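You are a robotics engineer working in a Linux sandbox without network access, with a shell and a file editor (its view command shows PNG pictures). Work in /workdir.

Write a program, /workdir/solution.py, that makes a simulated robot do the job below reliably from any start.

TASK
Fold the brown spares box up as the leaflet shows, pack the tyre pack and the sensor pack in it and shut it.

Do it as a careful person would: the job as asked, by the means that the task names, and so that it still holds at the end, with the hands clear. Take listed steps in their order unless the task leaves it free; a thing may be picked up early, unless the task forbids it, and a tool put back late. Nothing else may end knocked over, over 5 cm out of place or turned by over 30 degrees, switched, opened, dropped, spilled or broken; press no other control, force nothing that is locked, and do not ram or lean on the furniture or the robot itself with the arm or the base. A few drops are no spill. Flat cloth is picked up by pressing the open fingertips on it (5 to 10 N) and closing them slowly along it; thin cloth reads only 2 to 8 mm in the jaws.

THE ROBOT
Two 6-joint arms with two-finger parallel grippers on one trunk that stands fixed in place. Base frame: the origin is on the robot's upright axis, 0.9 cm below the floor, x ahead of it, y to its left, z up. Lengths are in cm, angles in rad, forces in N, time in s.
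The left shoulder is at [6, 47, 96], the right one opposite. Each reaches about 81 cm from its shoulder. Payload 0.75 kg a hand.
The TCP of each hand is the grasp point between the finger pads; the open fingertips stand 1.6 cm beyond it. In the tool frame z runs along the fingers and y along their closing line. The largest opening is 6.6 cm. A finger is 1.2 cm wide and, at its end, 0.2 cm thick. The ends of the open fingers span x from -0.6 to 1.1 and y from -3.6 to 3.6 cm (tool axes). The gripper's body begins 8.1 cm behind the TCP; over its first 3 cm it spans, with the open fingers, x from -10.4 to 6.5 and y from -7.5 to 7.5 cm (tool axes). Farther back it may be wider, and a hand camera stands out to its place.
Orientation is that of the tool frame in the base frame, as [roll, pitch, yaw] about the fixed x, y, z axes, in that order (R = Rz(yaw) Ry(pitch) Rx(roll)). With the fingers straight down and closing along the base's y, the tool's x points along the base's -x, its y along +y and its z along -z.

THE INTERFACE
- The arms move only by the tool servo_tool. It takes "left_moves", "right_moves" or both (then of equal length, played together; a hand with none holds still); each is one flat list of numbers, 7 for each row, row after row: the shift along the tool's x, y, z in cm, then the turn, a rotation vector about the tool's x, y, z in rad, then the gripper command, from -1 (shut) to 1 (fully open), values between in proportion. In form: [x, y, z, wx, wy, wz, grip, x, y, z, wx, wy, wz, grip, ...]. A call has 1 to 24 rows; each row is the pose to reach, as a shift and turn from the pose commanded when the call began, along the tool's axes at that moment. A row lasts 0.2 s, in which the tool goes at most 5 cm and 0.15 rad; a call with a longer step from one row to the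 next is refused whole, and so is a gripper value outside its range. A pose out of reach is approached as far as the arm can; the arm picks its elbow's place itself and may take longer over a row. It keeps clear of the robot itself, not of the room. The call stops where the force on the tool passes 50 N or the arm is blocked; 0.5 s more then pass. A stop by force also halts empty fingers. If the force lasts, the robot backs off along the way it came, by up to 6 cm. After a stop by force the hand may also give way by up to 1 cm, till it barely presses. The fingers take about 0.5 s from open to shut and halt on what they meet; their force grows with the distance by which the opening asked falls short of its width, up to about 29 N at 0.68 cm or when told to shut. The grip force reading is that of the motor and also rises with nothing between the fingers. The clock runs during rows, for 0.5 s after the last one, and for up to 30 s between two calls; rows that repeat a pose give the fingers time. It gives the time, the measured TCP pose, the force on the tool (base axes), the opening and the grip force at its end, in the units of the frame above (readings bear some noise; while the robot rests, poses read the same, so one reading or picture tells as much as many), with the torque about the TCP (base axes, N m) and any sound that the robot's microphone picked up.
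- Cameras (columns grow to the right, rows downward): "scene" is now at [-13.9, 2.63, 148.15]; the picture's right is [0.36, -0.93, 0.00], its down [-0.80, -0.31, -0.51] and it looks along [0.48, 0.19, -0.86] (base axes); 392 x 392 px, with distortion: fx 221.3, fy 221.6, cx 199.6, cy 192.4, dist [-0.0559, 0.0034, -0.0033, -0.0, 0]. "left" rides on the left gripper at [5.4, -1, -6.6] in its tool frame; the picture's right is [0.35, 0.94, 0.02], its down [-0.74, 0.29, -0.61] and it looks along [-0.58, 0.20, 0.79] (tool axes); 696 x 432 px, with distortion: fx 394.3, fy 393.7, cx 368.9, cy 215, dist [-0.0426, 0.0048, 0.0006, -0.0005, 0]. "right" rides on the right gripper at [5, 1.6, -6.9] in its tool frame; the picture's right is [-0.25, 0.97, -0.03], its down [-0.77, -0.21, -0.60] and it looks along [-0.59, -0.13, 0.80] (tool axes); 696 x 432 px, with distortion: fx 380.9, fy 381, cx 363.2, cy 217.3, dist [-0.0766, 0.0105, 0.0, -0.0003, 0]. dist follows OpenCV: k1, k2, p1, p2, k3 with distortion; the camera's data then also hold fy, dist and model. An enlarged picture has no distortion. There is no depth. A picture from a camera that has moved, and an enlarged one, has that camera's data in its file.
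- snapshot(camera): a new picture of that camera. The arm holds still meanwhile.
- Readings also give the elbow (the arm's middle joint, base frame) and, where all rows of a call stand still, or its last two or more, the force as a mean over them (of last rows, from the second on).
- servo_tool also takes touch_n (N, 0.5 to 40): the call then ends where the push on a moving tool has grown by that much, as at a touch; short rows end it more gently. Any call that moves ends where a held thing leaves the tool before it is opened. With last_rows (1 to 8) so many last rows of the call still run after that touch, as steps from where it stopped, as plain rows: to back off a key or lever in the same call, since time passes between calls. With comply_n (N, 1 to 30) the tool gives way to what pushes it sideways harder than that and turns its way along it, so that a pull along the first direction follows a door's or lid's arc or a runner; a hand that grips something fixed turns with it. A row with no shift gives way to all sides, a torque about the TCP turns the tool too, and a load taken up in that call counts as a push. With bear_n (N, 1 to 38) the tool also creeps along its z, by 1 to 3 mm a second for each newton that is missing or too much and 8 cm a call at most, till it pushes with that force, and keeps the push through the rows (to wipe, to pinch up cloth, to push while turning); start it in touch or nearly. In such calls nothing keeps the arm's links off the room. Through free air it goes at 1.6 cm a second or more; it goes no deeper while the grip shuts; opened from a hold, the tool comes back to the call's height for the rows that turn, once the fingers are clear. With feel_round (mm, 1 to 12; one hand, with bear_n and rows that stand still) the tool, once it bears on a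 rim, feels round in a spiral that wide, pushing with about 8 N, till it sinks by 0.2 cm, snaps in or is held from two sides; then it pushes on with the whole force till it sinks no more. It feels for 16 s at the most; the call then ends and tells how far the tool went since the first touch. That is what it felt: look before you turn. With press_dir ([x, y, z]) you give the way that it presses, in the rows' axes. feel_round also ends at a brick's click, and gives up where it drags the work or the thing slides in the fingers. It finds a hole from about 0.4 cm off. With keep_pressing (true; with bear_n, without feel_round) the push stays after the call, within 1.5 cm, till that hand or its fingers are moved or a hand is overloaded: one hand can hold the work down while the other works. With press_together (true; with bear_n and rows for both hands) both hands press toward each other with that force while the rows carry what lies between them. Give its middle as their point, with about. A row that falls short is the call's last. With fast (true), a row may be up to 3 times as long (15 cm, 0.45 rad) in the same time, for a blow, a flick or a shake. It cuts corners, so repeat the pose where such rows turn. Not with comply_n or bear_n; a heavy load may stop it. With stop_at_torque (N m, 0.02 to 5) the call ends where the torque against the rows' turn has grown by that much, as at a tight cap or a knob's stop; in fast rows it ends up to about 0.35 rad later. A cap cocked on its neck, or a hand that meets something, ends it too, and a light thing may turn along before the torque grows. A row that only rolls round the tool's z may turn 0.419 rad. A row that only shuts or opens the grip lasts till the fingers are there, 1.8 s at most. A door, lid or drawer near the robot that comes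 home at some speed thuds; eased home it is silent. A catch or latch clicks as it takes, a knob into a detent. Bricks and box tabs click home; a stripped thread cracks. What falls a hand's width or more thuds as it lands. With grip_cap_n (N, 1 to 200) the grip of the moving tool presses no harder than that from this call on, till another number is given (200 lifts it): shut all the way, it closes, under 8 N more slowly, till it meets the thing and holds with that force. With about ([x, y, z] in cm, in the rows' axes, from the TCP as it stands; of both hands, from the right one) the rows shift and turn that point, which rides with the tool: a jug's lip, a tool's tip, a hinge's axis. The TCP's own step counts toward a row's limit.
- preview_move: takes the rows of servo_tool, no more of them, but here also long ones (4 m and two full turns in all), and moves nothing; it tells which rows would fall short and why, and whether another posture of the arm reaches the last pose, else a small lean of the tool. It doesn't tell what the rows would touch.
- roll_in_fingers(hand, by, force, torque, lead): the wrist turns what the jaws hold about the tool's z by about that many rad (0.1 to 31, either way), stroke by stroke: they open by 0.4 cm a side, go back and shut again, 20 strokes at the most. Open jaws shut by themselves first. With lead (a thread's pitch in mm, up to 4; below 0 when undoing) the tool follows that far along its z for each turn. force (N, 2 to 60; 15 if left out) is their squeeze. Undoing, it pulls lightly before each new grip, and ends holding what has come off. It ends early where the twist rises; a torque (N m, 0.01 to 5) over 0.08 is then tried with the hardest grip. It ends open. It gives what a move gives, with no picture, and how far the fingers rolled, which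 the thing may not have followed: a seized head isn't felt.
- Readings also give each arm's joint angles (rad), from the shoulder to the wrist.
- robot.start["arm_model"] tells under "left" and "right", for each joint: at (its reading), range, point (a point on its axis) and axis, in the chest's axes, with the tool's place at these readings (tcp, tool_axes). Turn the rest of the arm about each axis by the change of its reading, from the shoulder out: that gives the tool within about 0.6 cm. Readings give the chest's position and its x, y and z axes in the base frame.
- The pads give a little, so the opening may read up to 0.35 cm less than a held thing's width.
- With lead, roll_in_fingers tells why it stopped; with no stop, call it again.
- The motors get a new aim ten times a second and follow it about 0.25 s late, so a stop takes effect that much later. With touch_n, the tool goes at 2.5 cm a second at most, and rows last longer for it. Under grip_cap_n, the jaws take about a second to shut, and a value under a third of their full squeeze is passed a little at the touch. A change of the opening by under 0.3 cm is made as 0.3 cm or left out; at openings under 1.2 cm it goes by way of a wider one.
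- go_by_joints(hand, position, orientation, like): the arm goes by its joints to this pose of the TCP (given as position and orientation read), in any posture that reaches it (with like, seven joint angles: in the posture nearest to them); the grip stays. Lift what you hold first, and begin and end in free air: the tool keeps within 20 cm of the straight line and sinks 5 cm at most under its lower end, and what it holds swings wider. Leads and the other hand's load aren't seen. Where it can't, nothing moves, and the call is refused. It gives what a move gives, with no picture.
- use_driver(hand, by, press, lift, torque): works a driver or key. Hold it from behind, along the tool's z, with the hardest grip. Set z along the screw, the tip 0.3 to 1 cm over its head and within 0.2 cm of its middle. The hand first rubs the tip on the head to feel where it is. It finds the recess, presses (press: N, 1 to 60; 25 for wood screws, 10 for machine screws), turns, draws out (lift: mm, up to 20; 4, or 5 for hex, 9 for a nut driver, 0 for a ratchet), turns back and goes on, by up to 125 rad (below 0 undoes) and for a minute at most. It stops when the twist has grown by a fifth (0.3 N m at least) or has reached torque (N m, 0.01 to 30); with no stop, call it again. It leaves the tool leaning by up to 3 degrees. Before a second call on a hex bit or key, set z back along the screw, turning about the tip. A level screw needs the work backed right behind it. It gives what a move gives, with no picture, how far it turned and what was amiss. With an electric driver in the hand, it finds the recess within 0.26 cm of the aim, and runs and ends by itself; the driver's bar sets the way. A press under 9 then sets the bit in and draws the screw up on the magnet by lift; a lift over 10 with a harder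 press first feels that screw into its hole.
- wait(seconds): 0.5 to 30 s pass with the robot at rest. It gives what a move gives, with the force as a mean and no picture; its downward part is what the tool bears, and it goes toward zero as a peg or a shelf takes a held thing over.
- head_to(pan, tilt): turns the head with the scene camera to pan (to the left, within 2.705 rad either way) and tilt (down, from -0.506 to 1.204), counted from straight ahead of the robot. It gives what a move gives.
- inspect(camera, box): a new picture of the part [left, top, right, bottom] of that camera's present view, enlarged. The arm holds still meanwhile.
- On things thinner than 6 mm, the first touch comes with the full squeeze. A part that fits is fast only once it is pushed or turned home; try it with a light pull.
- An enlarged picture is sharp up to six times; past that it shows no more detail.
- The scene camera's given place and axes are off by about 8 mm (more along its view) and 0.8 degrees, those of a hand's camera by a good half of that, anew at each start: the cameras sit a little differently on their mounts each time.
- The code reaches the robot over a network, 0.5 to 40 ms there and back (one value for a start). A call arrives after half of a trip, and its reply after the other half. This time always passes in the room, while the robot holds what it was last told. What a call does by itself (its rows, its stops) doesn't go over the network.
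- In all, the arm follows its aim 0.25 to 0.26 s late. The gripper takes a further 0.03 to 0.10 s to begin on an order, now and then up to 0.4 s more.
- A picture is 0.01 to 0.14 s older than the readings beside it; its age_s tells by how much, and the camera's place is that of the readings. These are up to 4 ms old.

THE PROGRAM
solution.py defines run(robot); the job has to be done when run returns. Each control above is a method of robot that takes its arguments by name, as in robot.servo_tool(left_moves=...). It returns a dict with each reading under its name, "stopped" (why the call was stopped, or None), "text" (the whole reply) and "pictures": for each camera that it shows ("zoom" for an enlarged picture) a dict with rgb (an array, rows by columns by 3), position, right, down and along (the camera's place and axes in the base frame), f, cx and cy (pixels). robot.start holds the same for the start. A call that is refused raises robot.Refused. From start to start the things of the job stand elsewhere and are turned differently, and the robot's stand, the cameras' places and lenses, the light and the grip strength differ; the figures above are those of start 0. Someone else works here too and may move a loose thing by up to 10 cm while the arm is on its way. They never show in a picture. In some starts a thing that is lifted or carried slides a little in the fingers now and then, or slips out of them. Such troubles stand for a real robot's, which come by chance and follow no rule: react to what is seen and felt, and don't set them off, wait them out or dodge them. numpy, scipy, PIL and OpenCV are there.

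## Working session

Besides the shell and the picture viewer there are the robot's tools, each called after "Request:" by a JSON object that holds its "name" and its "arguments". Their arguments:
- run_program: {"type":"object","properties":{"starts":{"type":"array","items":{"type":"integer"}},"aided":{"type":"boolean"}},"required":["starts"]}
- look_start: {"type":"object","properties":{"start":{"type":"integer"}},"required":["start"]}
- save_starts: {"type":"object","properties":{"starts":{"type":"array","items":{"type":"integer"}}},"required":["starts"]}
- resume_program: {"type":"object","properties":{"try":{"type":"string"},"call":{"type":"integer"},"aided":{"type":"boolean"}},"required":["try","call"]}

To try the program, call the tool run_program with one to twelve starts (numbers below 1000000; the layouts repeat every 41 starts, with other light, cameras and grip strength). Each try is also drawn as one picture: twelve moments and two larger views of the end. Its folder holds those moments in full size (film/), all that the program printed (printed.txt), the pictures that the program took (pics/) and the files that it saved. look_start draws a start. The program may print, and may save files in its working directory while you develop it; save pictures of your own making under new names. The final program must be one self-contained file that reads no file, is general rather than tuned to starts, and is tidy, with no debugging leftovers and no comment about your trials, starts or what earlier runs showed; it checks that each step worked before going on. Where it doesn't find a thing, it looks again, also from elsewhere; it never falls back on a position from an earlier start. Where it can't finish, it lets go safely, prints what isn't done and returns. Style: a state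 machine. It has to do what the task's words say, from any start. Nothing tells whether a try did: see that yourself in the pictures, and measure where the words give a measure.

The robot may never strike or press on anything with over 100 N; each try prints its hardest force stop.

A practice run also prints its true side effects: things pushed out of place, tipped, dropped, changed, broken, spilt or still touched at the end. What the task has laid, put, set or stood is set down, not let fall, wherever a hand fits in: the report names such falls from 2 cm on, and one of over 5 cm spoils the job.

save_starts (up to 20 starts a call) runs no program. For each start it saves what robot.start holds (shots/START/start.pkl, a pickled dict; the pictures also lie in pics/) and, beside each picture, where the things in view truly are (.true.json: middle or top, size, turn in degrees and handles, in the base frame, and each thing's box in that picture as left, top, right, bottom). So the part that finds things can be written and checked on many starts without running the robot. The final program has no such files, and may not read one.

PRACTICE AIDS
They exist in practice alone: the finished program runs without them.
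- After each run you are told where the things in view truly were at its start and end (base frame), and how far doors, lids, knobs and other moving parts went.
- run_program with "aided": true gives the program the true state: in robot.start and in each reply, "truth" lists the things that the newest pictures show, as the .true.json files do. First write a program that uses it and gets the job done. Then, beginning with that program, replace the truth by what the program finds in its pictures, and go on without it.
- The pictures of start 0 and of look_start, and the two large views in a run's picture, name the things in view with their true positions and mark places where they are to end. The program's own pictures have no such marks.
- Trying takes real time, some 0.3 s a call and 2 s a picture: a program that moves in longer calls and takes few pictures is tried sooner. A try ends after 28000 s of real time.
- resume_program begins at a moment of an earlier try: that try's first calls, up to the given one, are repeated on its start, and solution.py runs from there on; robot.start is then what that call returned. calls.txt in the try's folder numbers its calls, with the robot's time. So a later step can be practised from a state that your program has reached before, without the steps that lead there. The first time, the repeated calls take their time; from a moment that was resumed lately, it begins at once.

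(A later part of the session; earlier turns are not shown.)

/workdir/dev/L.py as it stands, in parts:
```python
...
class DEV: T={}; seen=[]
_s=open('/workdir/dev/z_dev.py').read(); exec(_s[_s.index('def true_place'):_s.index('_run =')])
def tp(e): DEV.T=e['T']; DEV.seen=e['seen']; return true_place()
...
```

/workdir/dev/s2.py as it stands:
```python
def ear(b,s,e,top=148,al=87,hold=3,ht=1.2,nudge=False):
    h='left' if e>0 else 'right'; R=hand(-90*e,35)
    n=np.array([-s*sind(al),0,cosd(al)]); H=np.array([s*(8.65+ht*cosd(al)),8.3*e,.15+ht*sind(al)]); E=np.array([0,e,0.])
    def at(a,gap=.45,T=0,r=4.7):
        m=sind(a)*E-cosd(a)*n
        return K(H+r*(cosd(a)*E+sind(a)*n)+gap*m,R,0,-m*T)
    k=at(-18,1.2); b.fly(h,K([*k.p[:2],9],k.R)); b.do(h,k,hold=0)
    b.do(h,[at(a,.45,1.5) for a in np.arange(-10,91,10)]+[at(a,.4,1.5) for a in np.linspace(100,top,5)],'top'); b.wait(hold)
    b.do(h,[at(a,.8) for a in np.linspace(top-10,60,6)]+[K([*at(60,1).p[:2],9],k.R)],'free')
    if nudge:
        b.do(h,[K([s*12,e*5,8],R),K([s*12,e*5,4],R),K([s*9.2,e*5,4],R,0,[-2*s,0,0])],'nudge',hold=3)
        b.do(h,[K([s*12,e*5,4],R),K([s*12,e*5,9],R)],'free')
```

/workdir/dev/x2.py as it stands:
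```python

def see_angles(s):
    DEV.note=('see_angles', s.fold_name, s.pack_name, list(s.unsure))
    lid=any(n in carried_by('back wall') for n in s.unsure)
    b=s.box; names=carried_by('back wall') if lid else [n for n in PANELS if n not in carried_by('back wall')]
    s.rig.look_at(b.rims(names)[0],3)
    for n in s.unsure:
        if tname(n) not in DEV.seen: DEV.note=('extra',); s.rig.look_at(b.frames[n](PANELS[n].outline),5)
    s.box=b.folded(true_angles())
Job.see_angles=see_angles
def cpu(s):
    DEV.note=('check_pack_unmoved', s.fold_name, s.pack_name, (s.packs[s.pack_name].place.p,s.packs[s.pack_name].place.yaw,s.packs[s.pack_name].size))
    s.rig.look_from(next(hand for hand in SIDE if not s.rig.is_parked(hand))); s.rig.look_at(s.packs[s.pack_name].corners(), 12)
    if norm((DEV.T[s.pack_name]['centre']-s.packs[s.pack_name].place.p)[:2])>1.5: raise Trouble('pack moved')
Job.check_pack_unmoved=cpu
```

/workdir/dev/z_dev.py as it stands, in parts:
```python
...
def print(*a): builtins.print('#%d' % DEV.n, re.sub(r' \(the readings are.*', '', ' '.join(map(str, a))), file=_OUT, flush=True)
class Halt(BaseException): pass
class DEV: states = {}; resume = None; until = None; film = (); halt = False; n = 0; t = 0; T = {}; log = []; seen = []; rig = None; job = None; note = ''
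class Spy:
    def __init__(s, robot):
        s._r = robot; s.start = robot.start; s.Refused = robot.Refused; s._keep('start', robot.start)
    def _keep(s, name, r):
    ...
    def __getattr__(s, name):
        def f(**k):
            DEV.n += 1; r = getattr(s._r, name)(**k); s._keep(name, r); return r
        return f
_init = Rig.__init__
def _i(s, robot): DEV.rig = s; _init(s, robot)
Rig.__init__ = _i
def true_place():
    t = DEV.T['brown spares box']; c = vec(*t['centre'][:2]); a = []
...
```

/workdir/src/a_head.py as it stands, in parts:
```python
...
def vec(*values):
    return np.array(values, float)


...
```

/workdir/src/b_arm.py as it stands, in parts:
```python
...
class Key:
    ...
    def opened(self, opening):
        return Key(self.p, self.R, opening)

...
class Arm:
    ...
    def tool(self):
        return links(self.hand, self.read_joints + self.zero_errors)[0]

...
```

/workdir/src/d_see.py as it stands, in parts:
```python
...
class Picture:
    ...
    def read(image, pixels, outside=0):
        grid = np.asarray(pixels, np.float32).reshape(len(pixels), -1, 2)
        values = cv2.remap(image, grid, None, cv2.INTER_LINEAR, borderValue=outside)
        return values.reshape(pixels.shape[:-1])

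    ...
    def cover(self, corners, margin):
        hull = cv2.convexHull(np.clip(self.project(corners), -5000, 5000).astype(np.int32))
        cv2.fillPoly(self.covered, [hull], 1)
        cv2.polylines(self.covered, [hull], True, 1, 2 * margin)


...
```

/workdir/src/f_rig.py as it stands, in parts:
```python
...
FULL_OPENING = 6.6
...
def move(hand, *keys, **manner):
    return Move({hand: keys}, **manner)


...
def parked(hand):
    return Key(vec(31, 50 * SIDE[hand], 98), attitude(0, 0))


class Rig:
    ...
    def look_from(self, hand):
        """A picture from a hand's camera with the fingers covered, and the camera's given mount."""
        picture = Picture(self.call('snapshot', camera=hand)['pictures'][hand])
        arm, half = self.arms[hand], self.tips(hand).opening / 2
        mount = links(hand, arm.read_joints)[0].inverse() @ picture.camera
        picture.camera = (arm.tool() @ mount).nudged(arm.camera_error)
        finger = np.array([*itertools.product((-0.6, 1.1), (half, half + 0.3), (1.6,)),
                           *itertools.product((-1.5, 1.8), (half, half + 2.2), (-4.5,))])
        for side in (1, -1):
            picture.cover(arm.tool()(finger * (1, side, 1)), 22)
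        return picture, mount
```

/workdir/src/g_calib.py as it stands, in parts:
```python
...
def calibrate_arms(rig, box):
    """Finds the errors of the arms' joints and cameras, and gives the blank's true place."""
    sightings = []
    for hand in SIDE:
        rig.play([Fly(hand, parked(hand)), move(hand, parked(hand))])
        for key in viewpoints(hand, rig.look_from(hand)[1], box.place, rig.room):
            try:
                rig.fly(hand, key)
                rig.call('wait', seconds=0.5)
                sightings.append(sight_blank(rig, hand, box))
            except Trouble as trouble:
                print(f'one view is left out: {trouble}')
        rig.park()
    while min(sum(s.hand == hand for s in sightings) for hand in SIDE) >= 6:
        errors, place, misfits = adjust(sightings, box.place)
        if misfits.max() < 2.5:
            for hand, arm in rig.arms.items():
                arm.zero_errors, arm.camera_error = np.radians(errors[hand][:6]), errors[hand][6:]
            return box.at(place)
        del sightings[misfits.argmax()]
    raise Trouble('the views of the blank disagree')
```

View /tmp/a.png

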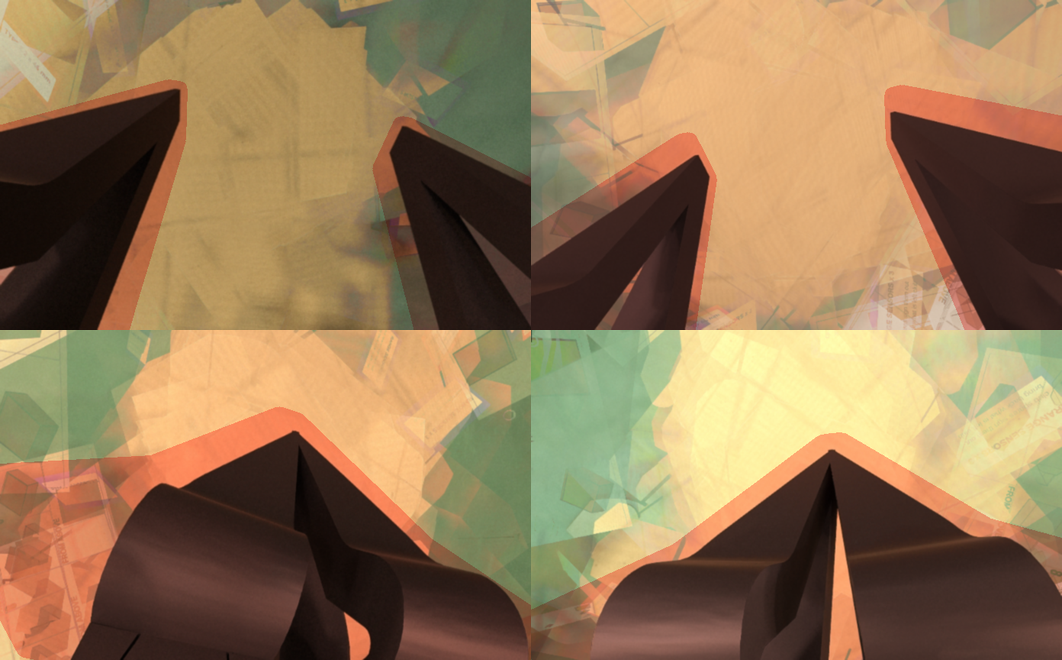

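```bash
cd /workdir; python3 - <<'E'
p='src/f_rig.py'; s=open(p).read()
a=s.index("        finger = np.array([*itertools.product((-0.6, 1.1)"); b=s.index("        return picture, mount")
s=s[:a]+'''        tip, middle, root = (list(itertools.product(width, (half, outside), [depth]))
                             for width, outside, depth in (((-0.6, 1.1), half + 0.3, 1.6),
                                                           ((-1.6, 2.0), half + 2.4, -3.4),
                                                           ((-2.0, 2.4), 0.6 * half + 4, -5)))
        for side, corners in itertools.product((1, -1), (tip + middle, middle + root)):
            picture.cover(arm.tool()(corners * vec(1, side, 1)), 18)
'''+s[b:]
open(p,'w').write(s)
p='src/g_calib.py'; s=open(p).read()
s=s.replace("move(hand, parked(hand))])","move(hand, parked(hand).opened(FULL_OPENING))])")
open(p,'w').write(s)
p='dev/z_dev.py'; s=open(p).read()
s=s.replace("            DEV.n += 1; r = getattr(s._r, name)(**k); s._keep(name, r); return r","""            DEV.n += 1
            try: r = getattr(s._r, name)(**k)
            except s.Refused:
                if 'like' in k: print('refused', k['hand'], DEV.rig.arms[k['hand']].read_joints, np.delete(k['like'], 2))
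                raise
            s._keep(name, r); return r""")
open(p,'w').write(s)
E
dev/rs - - "DEV.halt=True; DEV.until=lambda s:s.fold_name.endswith('ear')" x2.py
```

```text
(no output)
```

Request:
{"name": "run_program", "arguments": {"starts": [18,2], "aided": true}}

```text
start 18: the program ran to its end; ended at 185 s after 122 calls; force stops 0; side effects: none; picture: runs/059_start18/film.png
truly, at the start (base frame, cm): brown spares box middle [39.9, 3.4, 74.7], turned 6.0 degrees; tyre pack middle [34.4, -36.0, 75.5], turned -93.0 degrees; brown spares box inside top [39.8, 3.5, 74.9], turned 6.0 degrees; sensor pack middle [40.4, -24.4, 75.4], turned 104.0 degrees; brown spares box back wall middle [38.7, 14.6, 74.7], turned to -0.0 degrees (shut 90.0, open 0.0); brown spares box left side middle [28.6, 2.2, 74.7], turned to 0.0 degrees (shut 90.0, open 0.0); brown spares box left back ear middle [27.5, 13.4, 74.7], turned to 0.0 degrees (shut 90.0, open 0.0); brown spares box right side middle [51.1, 4.5, 74.7], turned to -0.0 degrees (shut 90.0, open 0.0); brown spares box front wall middle [41.0, -7.9, 74.7], turned to -0.0 degrees (shut 90.0, open 0.0); brown spares box left front ear middle [29.8, -9.0, 74.7], turned to -0.0 degrees (shut 90.0, open 0.0); brown spares box right back ear middle [49.9, 15.7, 74.7], turned to 0.0 degrees (shut 90.0, open 0.0); brown spares box lid middle [37.6, 25.4, 74.7], turned to 0.0 degrees (shut 90.0, open 0.0); brown spares box left lid wing middle [27.4, 24.7, 74.7], turned to 0.0 degrees (shut 90.0, open 0.0); brown spares box wall top middle [41.3, -10.9, 74.7], turned to -0.0 degrees (shut 90.0, open 0.0); brown spares box inner wall middle [41.6, -13.8, 74.7], turned to -0.0 degrees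 (shut 90.0, open 0.0); brown spares box right front ear middle [52.2, -6.7, 74.7], turned to -0.0 degrees (shut 90.0, open 0.0)
truly, at the end (base frame, cm): brown spares box middle [40.0, 3.3, 74.7], turned 8.0 degrees; tyre pack middle [34.4, -36.0, 75.5], turned -93.0 degrees; brown spares box inside top [40.0, 3.5, 74.9], turned 8.0 degrees; sensor pack middle [40.4, -24.4, 75.4], turned 104.0 degrees; brown spares box lid flap middle [35.8, 35.5, 74.7], turned to 0.0 degrees (shut 90.0, open 0.0); brown spares box lid middle [37.1, 25.2, 74.7], turned to 0.0 degrees (shut 90.0, open 0.0); brown spares box left lid wing middle [26.9, 24.2, 74.7], turned to 0.0 degrees (shut 90.0, open 0.0); brown spares box right lid wing middle [47.2, 26.9, 74.7], turned to 0.0 degrees (shut 90.0, open 0.0); brown spares box left back ear middle [29.2, 13.1, 77.3], turned to -13.0 degrees (shut 90.0, open 0.0); brown spares box back wall middle [38.5, 14.5, 74.7], turned to -0.0 degrees (shut 90.0, open 0.0); brown spares box right back ear middle [47.7, 15.7, 77.3], turned to -8.0 degrees (shut 90.0, open 0.0)
truly, parts that move: brown spares box back wall turns from 90 (shut) to 0 (open) degrees: -0 at the start, -0 to -0 on the way, -0 at the end; brown spares box left side turns from 90 (shut) to 0 (open) degrees: 0 at the start, 0 to 146.5 on the way, 87.1 at the end; brown spares box left back ear turns from 90 (shut) to 0 (open) degrees: 0 at the start, -27.9 to 0 on the way, -13 at the end; brown spares box right side turns from 90 (shut) to 0 (open) degrees: -0 at the start, -0 to 143.7 on the way, 85.2 at the end; brown spares box front wall turns from 90 (shut) to 0 (open) degrees: -0 at the start, -0 to -0 on the way, 0 at the end; brown spares box left front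 ear turns from 90 (shut) to 0 (open) degrees: -0 at the start, -27.9 to -0 on the way, -13 at the end; brown spares box right back ear turns from 90 (shut) to 0 (open) degrees: 0 at the start, -20.7 to 0 on the way, -8 at the end; brown spares box lid turns from 90 (shut) to 0 (open) degrees: 0 at the start, 0 to 0 on the way, 0 at the end

start 2: the program ran to its end; ended at 602 s after 342 calls; force stops 0; side effects: none; picture: runs/059_start2/film.png
truly, at the start (base frame, cm): brown spares box middle [30.7, 18.8, 75.0], turned 6.0 degrees; tyre pack middle [48.1, -8.4, 75.7], turned 109.0 degrees; brown spares box inside top [30.7, 18.9, 75.2], turned 6.0 degrees; sensor pack middle [36.5, -4.9, 75.8], turned 66.0 degrees; brown spares box inner wall middle [32.5, 1.6, 75.0], turned to -0.0 degrees (shut 90.0, open 0.0); brown spares box wall top middle [32.2, 4.5, 75.0], turned to -0.0 degrees (shut 90.0, open 0.0); brown spares box front wall middle [31.9, 7.5, 75.0], turned to -0.0 degrees (shut 90.0, open 0.0); brown spares box right back ear middle [40.8, 31.1, 75.0], turned to 0.0 degrees (shut 90.0, open 0.0); spares box leaflet middle [60.7, 25.9, 88.1], turned -86.0 degrees; brown spares box right lid wing middle [38.6, 42.2, 75.0], turned to 0.0 degrees (shut 90.0, open 0.0); brown spares box right front ear middle [43.1, 8.7, 75.0], turned to -0.0 degrees (shut 90.0, open 0.0); brown spares box back wall middle [29.6, 30.0, 75.0], turned to -0.0 degrees (shut 90.0, open 0.0); brown spares box left front ear middle [20.7, 6.4, 75.0], turned to -0.0 degrees (shut 90.0, open 0.0); brown spares box lid middle [28.4, 40.8, 75.0], turned to 0.0 degrees (shut 90.0, open 0.0); brown spares box right side middle [42.0, 19.9, 75.0],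 turned to -0.0 degrees (shut 90.0, open 0.0); brown spares box lid flap middle [27.4, 51.0, 75.0], turned to 0.0 degrees (shut 90.0, open 0.0)
truly, at the end (base frame, cm): brown spares box middle [41.7, -12.1, 75.0], turned 19.0 degrees; tyre pack middle [65.4, -27.1, 75.7], turned 99.0 degrees; brown spares box inside top [41.7, -12.0, 75.2], turned 19.0 degrees; sensor pack middle [59.7, -23.9, 75.8], turned 67.0 degrees; brown spares box left front ear middle [34.7, -26.4, 75.0], turned to 0.0 degrees (shut 90.0, open 0.0); brown spares box inner wall middle [47.3, -28.5, 75.0], turned to -0.0 degrees (shut 90.0, open 0.0); brown spares box wall top middle [46.4, -25.7, 75.0], turned to -0.0 degrees (shut 90.0, open 0.0); brown spares box front wall middle [45.4, -22.8, 75.0], turned to 0.0 degrees (shut 90.0, open 0.0); brown spares box lid flap middle [31.3, 18.6, 75.0], turned to 0.0 degrees (shut 90.0, open 0.0); spares box leaflet middle [60.7, 25.9, 88.1], turned -86.0 degrees; brown spares box left side middle [31.0, -15.8, 75.0], turned to 0.1 degrees (shut 90.0, open 0.0); brown spares box right front ear middle [53.9, -19.9, 77.7], turned to -0.9 degrees (shut 90.0, open 0.0)
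truly, parts that move: brown spares box inner wall turns from 90 (shut) to 0 (open) degrees: -0 at the start, -0 to -0 on the way, -0 at the end; brown spares box wall top turns from 90 (shut) to 0 (open) degrees: -0 at the start, -0 to -0 on the way, -0 at the end; brown spares box front wall turns from 90 (shut) to 0 (open) degrees: -0 at the start, -0 to 0.1 on the way, 0 at the end; brown spares box right back ear turns from 90 (shut) to 0 (open) degrees: 0 at the start, -12.9 to 0.1 on the way, -0.9 at the end; brown spares box right lid wing turns from 90 (shut) to 0 (open) degrees: 0 at the start, 0 to 0.1 on the way, 0.1 at the end; brown spares box right front ear turns from 90 (shut) to 0 (open) degrees: -0 at the start, -13 to -0 on the way, -0.9 at the end; brown spares box back wall turns from 90 (shut) to 0 (open) degrees: -0 at the start, -0 to 0.1 on the way, 0 at the end; brown spares box left front ear turns from 90 (shut) to 0 (open) degrees: -0 at the start, -0 to -0 on the way, 0 at the end
```

```bash
cd /workdir; dev/o 2
```

```text
== 059_start18
#67 one view is left out: the blank is not clear in the picture
#76 cal [-0.37  0.07 -0.12 -0.2 ]
#76 leaflet [72.  0.] -6
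#78 at 39.5 3.4 6 > far side
#100 fS=85 fB=-8 fF=-8 > near side
#122 nS=87 nB=-13 nF=-13 at 39.7 3.4 7 > near back ear
#122 sim 185 real 191 cpu 14
== 059_start2
#76 cal [-0.34 -0.21  0.19  0.03]
#76 leaflet [51. 25.] 4
#78 at 30.5 18.6 6 > clear t[47. -8.]
#89 > clear s[36. -5.]
#101 > clear s[ 43. -10.]
#113 > shift 39 -14 6
#130 at 39.7 -13.0 7 ERR[-0.09  0.24  0.01] > shift 39 -14 6
#144 at 39.0 -13.9 6 ERR[-0.16  0.25 -0.19] > far side
#166 fS=7 at 38.6 -14.0 4 ERR[-0.19  0.35 -0.09] > shift 39 -14 6
#180 at 38.8 -13.8 5 ERR[-0.13  0.31  0.03] > far side
#202 fS=84 at 38.3 -13.9 2 ERR[-0.21  0.31 -0.16] > shift 39 -14 6
#216 at 38.6 -13.7 4 > near side
#237 at 39.2 -13.4 7 ERR[-0.13  0.21 -0.09] > near side
#258 at 39.7 -13.2 9 ERR[-0.08  0.25 -0.04] > near side
#279 at 40.2 -12.9 12 ERR[-0.07  0.24 -0.12] > near side
#300 at 40.6 -12.6 14 ERR[-0.08  0.22 -0.19] > near side
#321 at 41.0 -12.5 16 ERR[-0.05  0.2  -0.1 ] > near side
#342 at 41.3 -12.1 19 ERR[-0.02  0.26 -0.1 ] > near side
#342 Stopped, because "near side" was tried too often. Not done: near side, near back ear, far back ear, near front ear, far front ear, inner wall, front wall, roll, lock, near wing, far wing, flap, lid, back wall, shut,
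#342 sim 602 real 585 cpu 22
```

```bash
cd /workdir; dev/rs 059_start18 122 "DEV.halt=True; DEV.until=lambda s:s.tries['decide']>1; DEV.film=['near back ear']; DEV.rows=3; DEV.only='left'; DEV.below=4" x2.py
```

```text
/workdir/runs/059_start18
```

Request:
{"name": "resume_program", "arguments": {"try": "059_start18", "call": 122, "aided": true}}

```text
start 18: the program ran to its end; ended at 208 s after 23 calls; force stops 1, the hardest at 50 N; side effects: spares box left back ear is still touched; picture: runs/060_start18/film.png
truly, at the start (base frame, cm): brown spares box middle [39.9, 3.4, 74.7], turned 6.0 degrees; tyre pack middle [34.4, -36.0, 75.5], turned -93.0 degrees; brown spares box inside top [39.8, 3.5, 74.9], turned 6.0 degrees; sensor pack middle [40.4, -24.4, 75.4], turned 104.0 degrees; brown spares box back wall middle [38.7, 14.6, 74.7], turned to -0.0 degrees (shut 90.0, open 0.0); brown spares box left side middle [28.6, 2.2, 74.7], turned to 0.0 degrees (shut 90.0, open 0.0); brown spares box left back ear middle [27.5, 13.4, 74.7], turned to 0.0 degrees (shut 90.0, open 0.0); brown spares box right side middle [51.1, 4.5, 74.7], turned to -0.0 degrees (shut 90.0, open 0.0); brown spares box front wall middle [41.0, -7.9, 74.7], turned to -0.0 degrees (shut 90.0, open 0.0); brown spares box left front ear middle [29.8, -9.0, 74.7], turned to -0.0 degrees (shut 90.0, open 0.0); brown spares box right back ear middle [49.9, 15.7, 74.7], turned to 0.0 degrees (shut 90.0, open 0.0); brown spares box lid middle [37.6, 25.4, 74.7], turned to 0.0 degrees (shut 90.0, open 0.0); brown spares box left lid wing middle [27.4, 24.7, 74.7], turned to 0.0 degrees (shut 90.0, open 0.0); brown spares box wall top middle [41.3, -10.9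, 74.7], turned to -0.0 degrees (shut 90.0, open 0.0); brown spares box inner wall middle [41.6, -13.8, 74.7], turned to -0.0 degrees (shut 90.0, open 0.0); brown spares box right front ear middle [52.2, -6.7, 74.7], turned to -0.0 degrees (shut 90.0, open 0.0)
truly, at the end (base frame, cm): brown spares box middle [44.8, 0.7, 74.7], turned -1.0 degrees; tyre pack middle [34.4, -36.0, 75.5], turned -93.0 degrees; brown spares box inside top [44.8, 0.9, 74.9], turned -1.0 degrees; sensor pack middle [40.4, -24.4, 75.4], turned 104.0 degrees; brown spares box left back ear middle [37.7, 11.9, 77.3], turned to 20.6 degrees (shut 90.0, open 0.0); brown spares box left side middle [36.4, 0.9, 77.4], turned to 95.2 degrees (shut 90.0, open 0.0); brown spares box front wall middle [44.5, -10.6, 74.7], turned to 0.8 degrees (shut 90.0, open 0.0); brown spares box back wall middle [45.1, 12.0, 74.7], turned to -0.8 degrees (shut 90.0, open 0.0); brown spares box left front ear middle [35.5, -10.3, 77.4], turned to -12.9 degrees (shut 90.0, open 0.0); brown spares box left lid wing middle [35.1, 23.4, 74.7], turned to 0.2 degrees (shut 90.0, open 0.0); brown spares box right side middle [53.7, 0.5, 77.4], turned to 85.1 degrees (shut 90.0, open 0.0); brown spares box wall top middle [44.5, -13.6, 74.8], turned to -0.0 degrees (shut 90.0, open 0.0); brown spares box right front ear middle [53.8, -10.8, 77.3], turned to -8.2 degrees (shut 90.0, open 0.0); brown spares box lid middle [45.3, 22.8, 74.7], turned to 0.6 degrees (shut 90.0, open 0.0); brown spares box inner wall middle [44.4, -16.6, 74.8], turned to -0.0 degrees (shut 90.0, open 0.0); brown spares box right back ear middle [54.3, 11.7, 77.4], turned to -8.2 degrees (shut 90.0, open 0.0)
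truly, parts that move: brown spares box back wall turns from 90 (shut) to 0 (open) degrees: -0 at the start, -14.6 to -0 on the way, -0.8 at the end; brown spares box left side turns from 90 (shut) to 0 (open) degrees: 0 at the start, 0 to 146.2 on the way, 95.2 at the end; brown spares box left back ear turns from 90 (shut) to 0 (open) degrees: 0 at the start, -27.8 to 34.4 on the way, 20.6 at the end; brown spares box right side turns from 90 (shut) to 0 (open) degrees: -0 at the start, -0 to 143.7 on the way, 85.1 at the end; brown spares box front wall turns from 90 (shut) to 0 (open) degrees: -0 at the start, -0 to 3.4 on the way, 0.8 at the end; brown spares box left front ear turns from 90 (shut) to 0 (open) degrees: -0 at the start, -27.9 to -0 on the way, -12.9 at the end; brown spares box right back ear turns from 90 (shut) to 0 (open) degrees: 0 at the start, -20.8 to 0 on the way, -8.2 at the end; brown spares box lid turns from 90 (shut) to 0 (open) degrees: 0 at the start, 0 to 11.2 on the way, 0.6 at the end
```

```bash
cd /workdir; dev/o; dev/f 060 4 330 0:8
```

```text
== 060_start18
#123 nS=87 fS=85 nB=-13 fB=-8 nF=-13 fF=-8 at 39.7 3.4 7 > near back ear
#134     nB=7
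#136     nS=92 nB=16
#138     nS=104 nB=20 BW=-4 LID=3
#140     nS=108 nB=29 BW=-9 LID=7 moved[ 0.7 -0.5 -3.3]
#142     nS=113 nB=34 FW=3 BW=-15 LID=11 moved[ 1.4 -1.2 -6.7]
#144     nS=95 nB=20 FW=1 BW=-1 LID=1 moved[ 4.4 -3.2 -9. ]
#144 fold: stopped in row 3 (left hand): the force on the tool passed its limit at 50 N
#145     nS=95 nB=20 moved[ 4.4 -3.2 -9. ] l d[ 2.5  4.7 -0.2] F[ 6 -6 -4] r d[ 1.8 -2.2  0.4] F[-2 -1  1]
#145 sim 208 real 29 cpu 6
7
```

View /tmp/a.png

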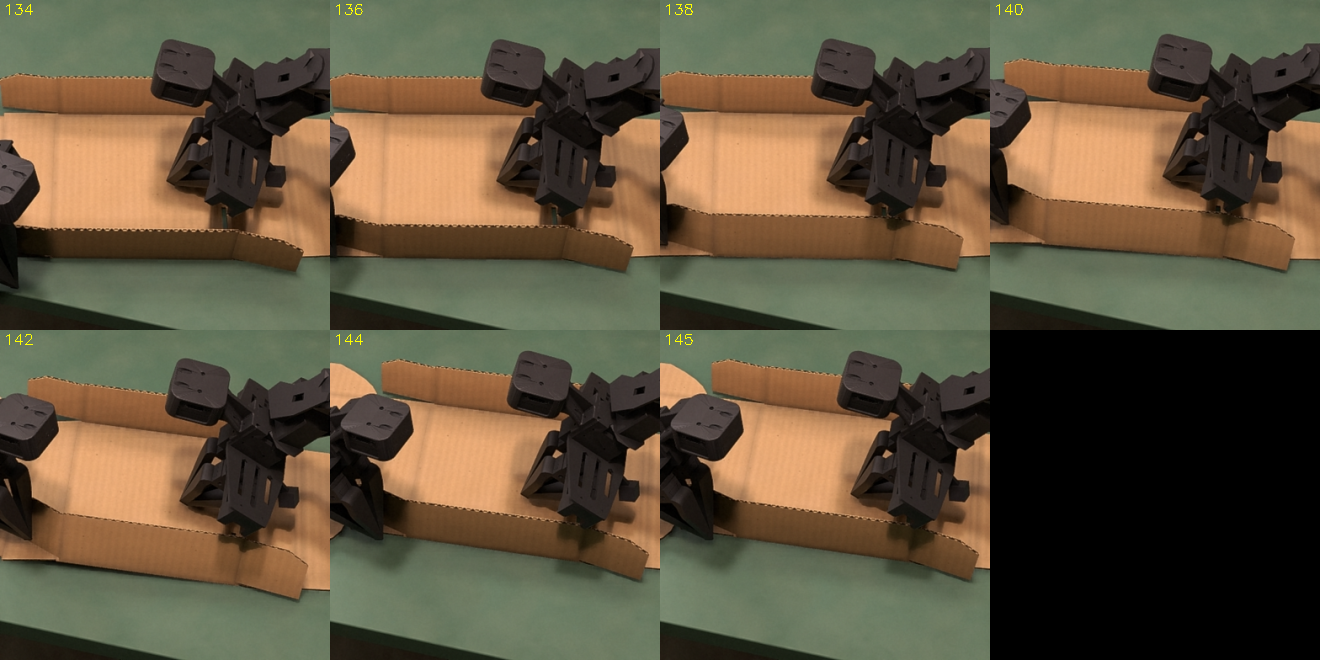

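```bash
cd /workdir; cat dev/r_full.py | cut -c1-220 | tail -20; sed -n 13,80p dev/s2.py | cut -c1-240; cat dev/s3.py dev/s4.py | cut -c1-240
```

```text
def main(robot):
    b=Rig(robot)
    b.hold('left',0,3,20,32)
    side(b,-1,12,152); side(b,1,12,155)
    b.up('left'); b.show('sides')
    b.fly('left',K([0,14,12],hand(-90,35)))
    b.hold('right',0,-3,15,30)
    ear(b,-1,1,140); ear(b,1,1,140)
    b.up('right'); b.fly('right',K([0,-14,12],hand(90,35)))
    b.hold('left',0,2.3,15,38)
    ear(b,-1,-1,135,nudge=True); ear(b,1,-1,135,nudge=True)
    b.up('left'); b.z(); b.show('ears')
    b.fly('right',K([0,-20,11],hand(0,0,25))); b.hold('left',0,2.3,22,40)
    front1(b); front2(b)
    b.up('left'); b.z(); b.show('end')
def dd(a): return np.array([0,-cosd(a),sind(a)])
FH=np.array([0,-8.65,.15])
def flap_point(a,t,rho,gap,t2=None):
    t2=t if t2 is None else t2
    return FH+5.32*dd(a)+.68*dd(a+t)+rho*dd(a+t+t2)+gap*dd(a+t+t2-90)
def kv(p,lean,w=0,F=(0,0,0),f=1):
    R=hand(0,0,lean); return K(p,R,w,F,f*np.sign(R[1,1]))
def front1(b,top=125):
    h='right'
    def tr(p,lean,F=(0,0,0),w=6.6): return kv(p,lean,w,F,-1)
    L=8
    b.fly(h,tr([0,-20.3,9],L)); b.do(h,tr([0,-20.3,1.2],L),hold=0); b.do(h,[tr([0,-20.2,.1],L),tr([0,-20.2,.1],L,[0,0,-4])],step=.3)
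    b.do(h,[tr([0,-19.7,.1],L,F) for F in ([0,3,-4],[0,6,-4],[0,9,-3],[0,9,-2])])
    b.do(h,[tr(flap_point(2,.4*t,5.02,0,.6*t),L,9*-dd(.8*t)+[0,0,2]) for t in np.arange(4,71,6)],'arc')
    b.do(h,[tr([0,-17.5,5.5],L),tr([0,-20.3,4],L),tr([0,-20.3,1],L),tr([0,-19,1],L)])
    b.do(h,[tr(flap_point(3,t,3.2,.2,0),L,3*dd(t+90)) for t in np.linspace(25,top,12)],'crease'); b.wait(3)
    b.do(h,[tr([0,-13,4.2],L),tr([0,-16.5,3.5],L),tr([0,-17,1],L),tr([0,-14.8,.8],L)],'off')
    b.do(h,[tr([0,-14.6,.1],L),tr([0,-14.6,.1],L,[0,0,-4])],'table',step=.3)
    b.do(h,[tr([0,-14.1,.1],L,F) for F in ([0,3,-4],[0,6,-4],[0,9,-3],[0,9,-2])],'push')
    b.do(h,[tr(FH+5.45*dd(t),L,9*-dd(.8*t)+[0,0,2.5]) for t in np.arange(5,51,5)],'arc')
    b.do(h,[tr([0,-14,4.5],L),tr([0,-15.5,4.5],L),tr([0,-15.5,10],L),kv([0,-19,8],42),kv([0,-17,2],42)],'off')
def front2(b):
    h='right'
    b.do(h,[kv([0,-16,.9],42),kv([0,-13.8,.8],42,0,[0,1,1])],'under')
    b.do(h,[kv(FH+r*dd(a),l,0,3*dd(a+90)) for a,r,l in ((16,4.6,43),(26,4.2,45),(36,3.9,48),(46,3.6,50),(56,3.3,52),(66,3.1,54))],'66')
    def fw(a,lean,w,r=3,N=4): return kv(FH+r*dd(a)+.25*dd(a-90),lean,w,N*dd(a+90),-1)
    b.do(h,[fw(66,54,w) for w in (1,2,3,4,5)],'open')
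    b.do(h,[fw(76,54,5,2.8),fw(85,52,5,2.6)],'85')
    def roll(t,T,F,a=87,rho=2.8):
        Q=flap_point(a,min(t*.9,88),rho,.2,t-min(t*.9,88)); T=np.array([0,*T]); d=Q-T
        return kv(T,np.degrees(np.arctan2(d[2],d[1])),np.linalg.norm(d),[0,*F],-1)
    def two(T,Q,F):
        T=np.array([0,*T]); d=np.array([0,*Q])-T
        return kv(T,np.degrees(np.arctan2(d[2],d[1])),np.linalg.norm(d),[0,*F],-1)
    ks=[roll(75,(-9.1,2.7),(3,-.5)),roll(103,(-9.1,2.7),(2,-2)),roll(50,(-9.05,2.7),(4,0)),roll(75,(-9.1,2.7),(3,-.5)),roll(90,(-9.1,2.7),(3,-1.5)),roll(105,(-9.1,2.7),(2,-2),rho=3),roll(120,(-9.2,2.7),(1.5,-2.5),rho=3.2),
        two((-9.2,2.5),(-5.2,2.7),(1,-3)),two((-9.3,1.6),(-5.9,1.3),(1,-4)),two((-9.2,1.4),(-6.8,1.2),(0,-2)),two((-9.1,1.3),(-7.6,1.2),(0,0)),kv([0,-8.3,1.2],-3,0)]
    for k in ks: b.do(h,k,'k'); print('      F',b.r['right_force'],b.r['right_grasp_force'])
    R=hand(0,0,-3)
    b.do(h,[K([0,-8.3,1.2],R,w) for w in (.7,1,1.3,1.6,2,4,4)]+[K([0,-8.3,9],R,4)],'free')
def db(a): return np.array([0,cosd(a),sind(a)])
BH=np.array([0,8.65,.15]); LH=np.array([0,30.2,.15])
def tl(p,lean,F=(0,0,0),w=6.6): return kv(p,-lean,w,F,1)
def grab(b,N=15):
    h='right'; R=hand(0,0,0)
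    b.fly(h,K([0,-8.3,10],R)); b.do(h,[K([0,-8.3,8],R,3.5),K([0,-8.3,2],R,3.5)],hold=0)
    b.do(h,K([0,-8.3,2],R,0),hold=3,grip_cap_n=200); b.press(h,[0,3,-N])
def back(b):
    h='left'; L=8
    b.fly(h,tl([0,35.1,9],L)); b.do(h,tl([0,35.1,1.2],L),hold=0); b.do(h,[tl([0,35,.1],L),tl([0,35,.1],L,[0,0,-4])],step=.3)
    b.do(h,[tl([0,34.5,.1],L,F) for F in ([0,-3,-4],[0,-7,-3],[0,-7,-1])],'push')
    b.do(h,[tl(BH+r*db(a),L,-f*db(a)+[0,0,1]) for a,r,f in ((2,25.8,7),(5,25.6,6),(10,25.3,5),(16,25.1,4),(22,25,3))],'22')
    b.do(h,[tl(BH+25*db(a),L,-3*db(a)) for a in range(28,47,6)],'46',step=2)
    b.do(h,[tl(BH+25*db(a),L,-3*db(a)) for a in range(52,71,6)],'70',step=2); b.z((0,16,6),44)
    R=hand(-90,55)
    b.do(h,[tl(BH+25.5*db(55),L),tl(BH+29*db(45),L),K(BH+30*db(25),R),K(BH+28*db(8),R),K(BH+22.5*db(8),R)],'under',step=3,turn=.14); b.z((0,16,6),44)
    assert b.ang('BW')+b.ang('LID')>12
    b.do(h,[K(BH+22.5*db(a),R,0,db(a+90)) for a in np.arange(14,79,8)],'78',step=2.5)
    b.do(h,[K(BH+21*db(a),R,0,db(a+90)) for a in np.arange(86,113,8)],'110',step=2.5); b.wait(10); b.z((0,10,8),44)
    b.do(h,[K(BH+22.5*db(a),R) for a in np.arange(100,34,-10)]+[K(BH+29*db(36),R),K([0,30,28],R)],'off',step=2.5); b.z((0,10,8),44)
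def flap(b):
    h='left'; O,t=lidframe(b); assert t>35; a0=b.ang('BW'); l0=b.ang('LID')
    def at(a,f,w,out=0): return kv(BH+5.3*db(a)+16.25*db(a+l0)+(1.2+out)*db(a+l0+f),a+l0+f-90,w,f=0)
    b.fly(h,at(a0,0,5,7)); b.do(h,[at(a0,0,5,5),at(a0,0,5)],'in'); b.do(h,at(a0,0,0),'grip',hold=3)
    b.do(h,[at(a0+(12-a0)*x,112*x,0) for x in np.linspace(.1,1,10)],'fold',turn=.12); b.wait(5); b.z((0,16,6),44)
    b.do(h,[at(12+(a0-12)*x,112-50*x,0) for x in np.linspace(.1,1,6)]+[at(a0,62,3),at(a0,62,3),at(a0,62,3,7)],'out',turn=.12)
def lidframe(b):
    a=b.ang('BW'); t=a+b.ang('LID'); return BH+5.3*db(a),t
def twist(b,s,top=115):
    h='left'; O,t=lidframe(b); assert t>35; ax=db(t); H=O+12*ax+[8.2*s,0,0]; n=db(t+90)
    def at(a,w,back=0):
        Q=rv(-s*ax*rad(a)); R=frame(-ax,-n)
        return K(H+Q@[2.3*s,0,0]+back*ax,Q@R,w)
    b.fly(h,at(0,5,10)); b.do(h,[at(0,5,8),at(0,5)],'in'); b.do(h,at(0,0),'grip',hold=3); b.z((0,10,8),44)
    b.do(h,[at(a,0) for a in np.linspace(8,top,14)],'twist',turn=.14); b.wait(3); b.z((0,10,8),44)
    b.do(h,[at(a,0) for a in np.linspace(top,70,5)]+[at(65,2.5),at(65,2.5),at(65,2.5,10)],'out',turn=.14)
```

```bash
cd /workdir; grep -l "crease" runs/*/out.txt runs/*/printed.txt 2>/dev/null | tail -3; f=$(grep -l "^.*crease" runs/*/out.txt | tail -1); grep -n -E "arc|crease|off|under|66|85| k | k$|free" $f | tail -26 | cut -c1-170; cat dev/s5.py | head -20 | cut -c1-220; ls start0/pics
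```

```text
runs/034_start18/out.txt
runs/035_start18/out.txt
runs/039_start18/out.txt
2:#11 t304 arc  l p[-0.3 28.   3.1][-0.3 34.5  2.3] e[-0.3  0.8 -0.4] w6.60 RS=90 LS=90 RFE=90 LFE=90 FW=90 WT=82 IW=98 LID=6 |box [-0.  -0.1  0.1] 0 0
3:#12 t306 arc  l p[ 0.  27.7  4.3][-0.2 34.3  3.6] e[-0.1  3.1 -0.9] w6.60 RS=90 LS=90 RFE=90 LFE=90 FW=90 WT=83 IW=98 LID=10 |box [-0.  -0.2  0.1] 0 0
4:#14 t310 off  l p[-0.3 27.6  1.8][-0.3 34.1  0.9] e[-0.3  0.1 -0.1] w6.60 RS=90 LS=90 RFE=90 LFE=90 FW=90 WT=83 IW=98 FL=1 |box [-0.  -0.2  0.1] 0 0
6:#16 t314 crease  l p[-0.4 20.9  1.8][-0.4 27.5  0.9] e[-0.4  0.  -0.5] w6.60 RS=90 LS=90 RFE=90 LFE=90 FW=90 WT=83 IW=98 FL=1 |box [-0.  -0.2  0.1] 0 0
7:#19 t322 off  l p[-0.2 25.5  2.1][-0.1 32.   1.2] e[-0.1  0.   0. ] w6.60 RS=90 LS=90 RFE=90 LFE=90 RBE=80 FW=90 WT=83 IW=98 FL=1 |box [-0.  -0.2  0.1] 0 0
14:#30 t350 off  l p[-0.3 25.8 22. ][-0.3 29.1 16.2] e[-0.3 -0.1  0.1] w6.60 RS=90 LS=90 RFE=90 LFE=90 RBE=80 LBE=79 FW=90 WT=83 IW=98 |box [-0.  -0.2  0.1] 0 0
def pack(b,name,v):
    h='right'
    for i in range(2):
        t=b.T[name]; p=b.Y.T@(np.array(t['centre'])-b.B); a=(t['yaw']-np.degrees(vr(b.Y)[2])+30)%180-30
        R=hand(a,22); b.fly(h,K([*p[:2],9],R)); b.do(h,K([*p[:2],4],R,6.6)); b.snap(h)
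    b.do(h,K([*p[:2],.5],R,6.6))
    b.do(h,K([*p[:2],.5],R,0),'grip',hold=6,grip_cap_n=6)
    R2=hand(90,22); w=b.r['right_width']
    b.do(h,[K([*p[:2],8],R,0),K([v,0,8],R2,0),K([v,0,.9],R2,0)],'in',step=2.5)
    b.do(h,[K([v,0,.9],R2,w+1)]*3+[K([v,0,10],R2,w+1)],'out',grip_cap_n=200)
def drag(b,d):
    h='right'; R=hand(0,0,0)
    b.fly(h,K([0,-8.3,10],R)); b.do(h,[K([0,-8.3,8],R,3),K([0,-8.3,3],R,3)],hold=0)
    b.do(h,K([0,-8.3,3],R,0),hold=3,grip_cap_n=200)
    q=np.array([0,-8.3,3])+d; b.do(h,K(q,R,0),'drag'); b.do(h,[K(q,R,3)]*3+[K(q+[0,0,8],R,3)]); b.z(); b.rebox()
def wing(b,s,hold=8,top=160):
    h='left'; R=hand(-90,30,-5*s); V=24.5; fs=s*np.sign(R[0,1]); H=8.2; W=4.42; E=H+W
    def k(r,z,F=(0,0,0)): return K([s*r,V,z+low(R)],R,6.6,[-s*F[0],0,F[2]],fs)
    def edge(a,N): return k(H+W*cosd(a),.12+W*sind(a),[N*cosd(a),0,2.5-.6*N*sind(a)])
    def face(a,T=5,r=3.2): return k(H+r*cosd(a)+.15*sind(a),.25+r*sind(a)-.15*cosd(a),[T*sind(a),0,T*cosd(a)])
000_left.json
000_left.png
000_right.json
000_right.png
000_scene.json
000_scene.png
```

```bash
cd /workdir; grep -E "FW=|WT=|IW=" runs/035_start18/out.txt | sed -E 's/p\[[^]]*\](\[[^]]*\])?//; s/\|box.*//' | cut -c1-130 | tail -26
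```

```text
#10 t174 arc  r  e[-0.2  0.2  0. ] w6.60 RS=86 LS=87 RFE=77 LFE=78 RBE=81 LBE=82 WT=56 IW=16 
#12 t180 crease  r  e[0.1 0.1 0.2] w6.60 RS=86 LS=87 RFE=77 LFE=78 RBE=81 LBE=82 FW=3 WT=111 IW=12 
#14 t186 off  r  e[ 0.2 -0.1  0.2] w6.60 RS=86 LS=87 RFE=77 LFE=78 RBE=81 LBE=82 WT=68 IW=4 
#15 t187 table  r  e[ 0.  -0.2 -0.2] w6.60 RS=86 LS=87 RFE=77 LFE=78 RBE=81 LBE=82 WT=67 IW=3 
#16 t189 push  r  e[-0.2  0.1 -0. ] w6.60 RS=86 LS=87 RFE=77 LFE=78 RBE=81 LBE=82 FW=0 WT=82 IW=4 
#17 t192 arc  r  e[-0.1  0.4  0. ] w6.60 RS=81 LS=83 RFE=81 LFE=82 RBE=81 LBE=82 FW=53 WT=66 IW=3 
#18 t196 off  r  e[0.1 0.  0.1] w0.00 RS=81 LS=83 RFE=77 LFE=78 RBE=81 LBE=82 FW=23 WT=63 IW=3 
#19 t198 under  r  e[-0.   0.4  0.3] w0.00 RS=81 LS=83 RFE=77 LFE=78 RBE=81 LBE=82 FW=23 WT=63 IW=3 
#20 t199 66  r  e[ 0.5 -0.2  0.3] w0.00 RS=78 LS=79 RFE=84 LFE=84 RBE=81 LBE=82 FW=69 WT=63 IW=3 
#21 t201 open  r  e[-0.2  0.7  0.5] w4.98 RS=79 LS=80 RFE=93 LFE=92 RBE=81 LBE=82 FW=84 WT=60 IW=2 
#22 t202 85  r  e[-0.2  0.5  0.5] w5.02 RS=80 LS=81 RFE=102 LFE=101 RBE=81 LBE=82 FW=90 WT=60 IW=3 
#23 t203 k  r  e[-0.2  0.4  0.2] w5.31 RS=81 LS=82 RFE=102 LFE=101 RBE=81 LBE=82 FW=90 WT=63 IW=4 
#24 t205 k  r  e[-0.2  0.4  0.3] w4.46 RS=87 LS=87 RFE=105 LFE=104 RBE=81 LBE=82 FW=91 WT=77 IW=12 
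#25 t207 k  r  e[-0.2  0.3  0. ] w5.97 RS=87 LS=87 RFE=89 LFE=89 RBE=81 LBE=82 FW=87 WT=64 IW=3 
#26 t208 k  r  e[-0.2  0.3 -0. ] w5.35 RS=87 LS=87 RFE=90 LFE=89 RBE=80 LBE=82 FW=88 WT=68 IW=4 
#27 t209 k  r  e[-0.2  0.4  0. ] w4.82 RS=88 LS=88 RFE=93 LFE=93 RBE=80 LBE=82 FW=90 WT=76 IW=7 
#28 t210 k  r  e[-0.2  0.3  0.2] w4.52 RS=89 LS=89 RFE=94 LFE=94 RBE=80 LBE=82 FW=91 WT=86 IW=10 
#29 t212 k  r  e[-0.2  0.3  0.3] w4.22 RS=90 LS=90 RFE=94 LFE=94 RBE=80 LBE=82 FW=91 WT=92 IW=14 
#30 t213 k  r  e[-0.1  0.2  0.5] w3.89 RS=90 LS=90 RFE=92 LFE=92 RBE=80 LBE=82 FW=91 WT=99 IW=27 
#31 t215 k  r  e[0.  0.4 0.4] w3.46 RS=90 LS=90 RFE=90 LFE=90 RBE=80 LBE=82 FW=90 WT=98 IW=48 
#33 t217 k  r  e[0.1 0.2 0.5] w2.21 RS=90 LS=90 RFE=90 LFE=90 RBE=80 LBE=82 FW=89 WT=95 IW=65 
#34 t218 k  r  e[0.1 0.5 0.9] w1.88 RS=90 LS=90 RFE=90 LFE=90 RBE=80 LBE=82 FW=89 WT=85 IW=80 BW=1 
#35 t219 k  r  e[0.1 0.4 0.9] w1.72 RS=90 LS=90 RFE=90 LFE=90 RBE=80 LBE=82 FW=89 WT=81 IW=86 BW=1 
#36 t223 free  r  e[0.2 0.2 1.1] w4.03 RS=90 LS=90 RFE=90 LFE=90 RBE=80 LBE=82 FW=89 WT=80 IW=87 
#37 t225 end  RS=90 LS=90 RFE=90 LFE=90 RBE=80 LBE=82 FW=89 WT=80 IW=87 
```

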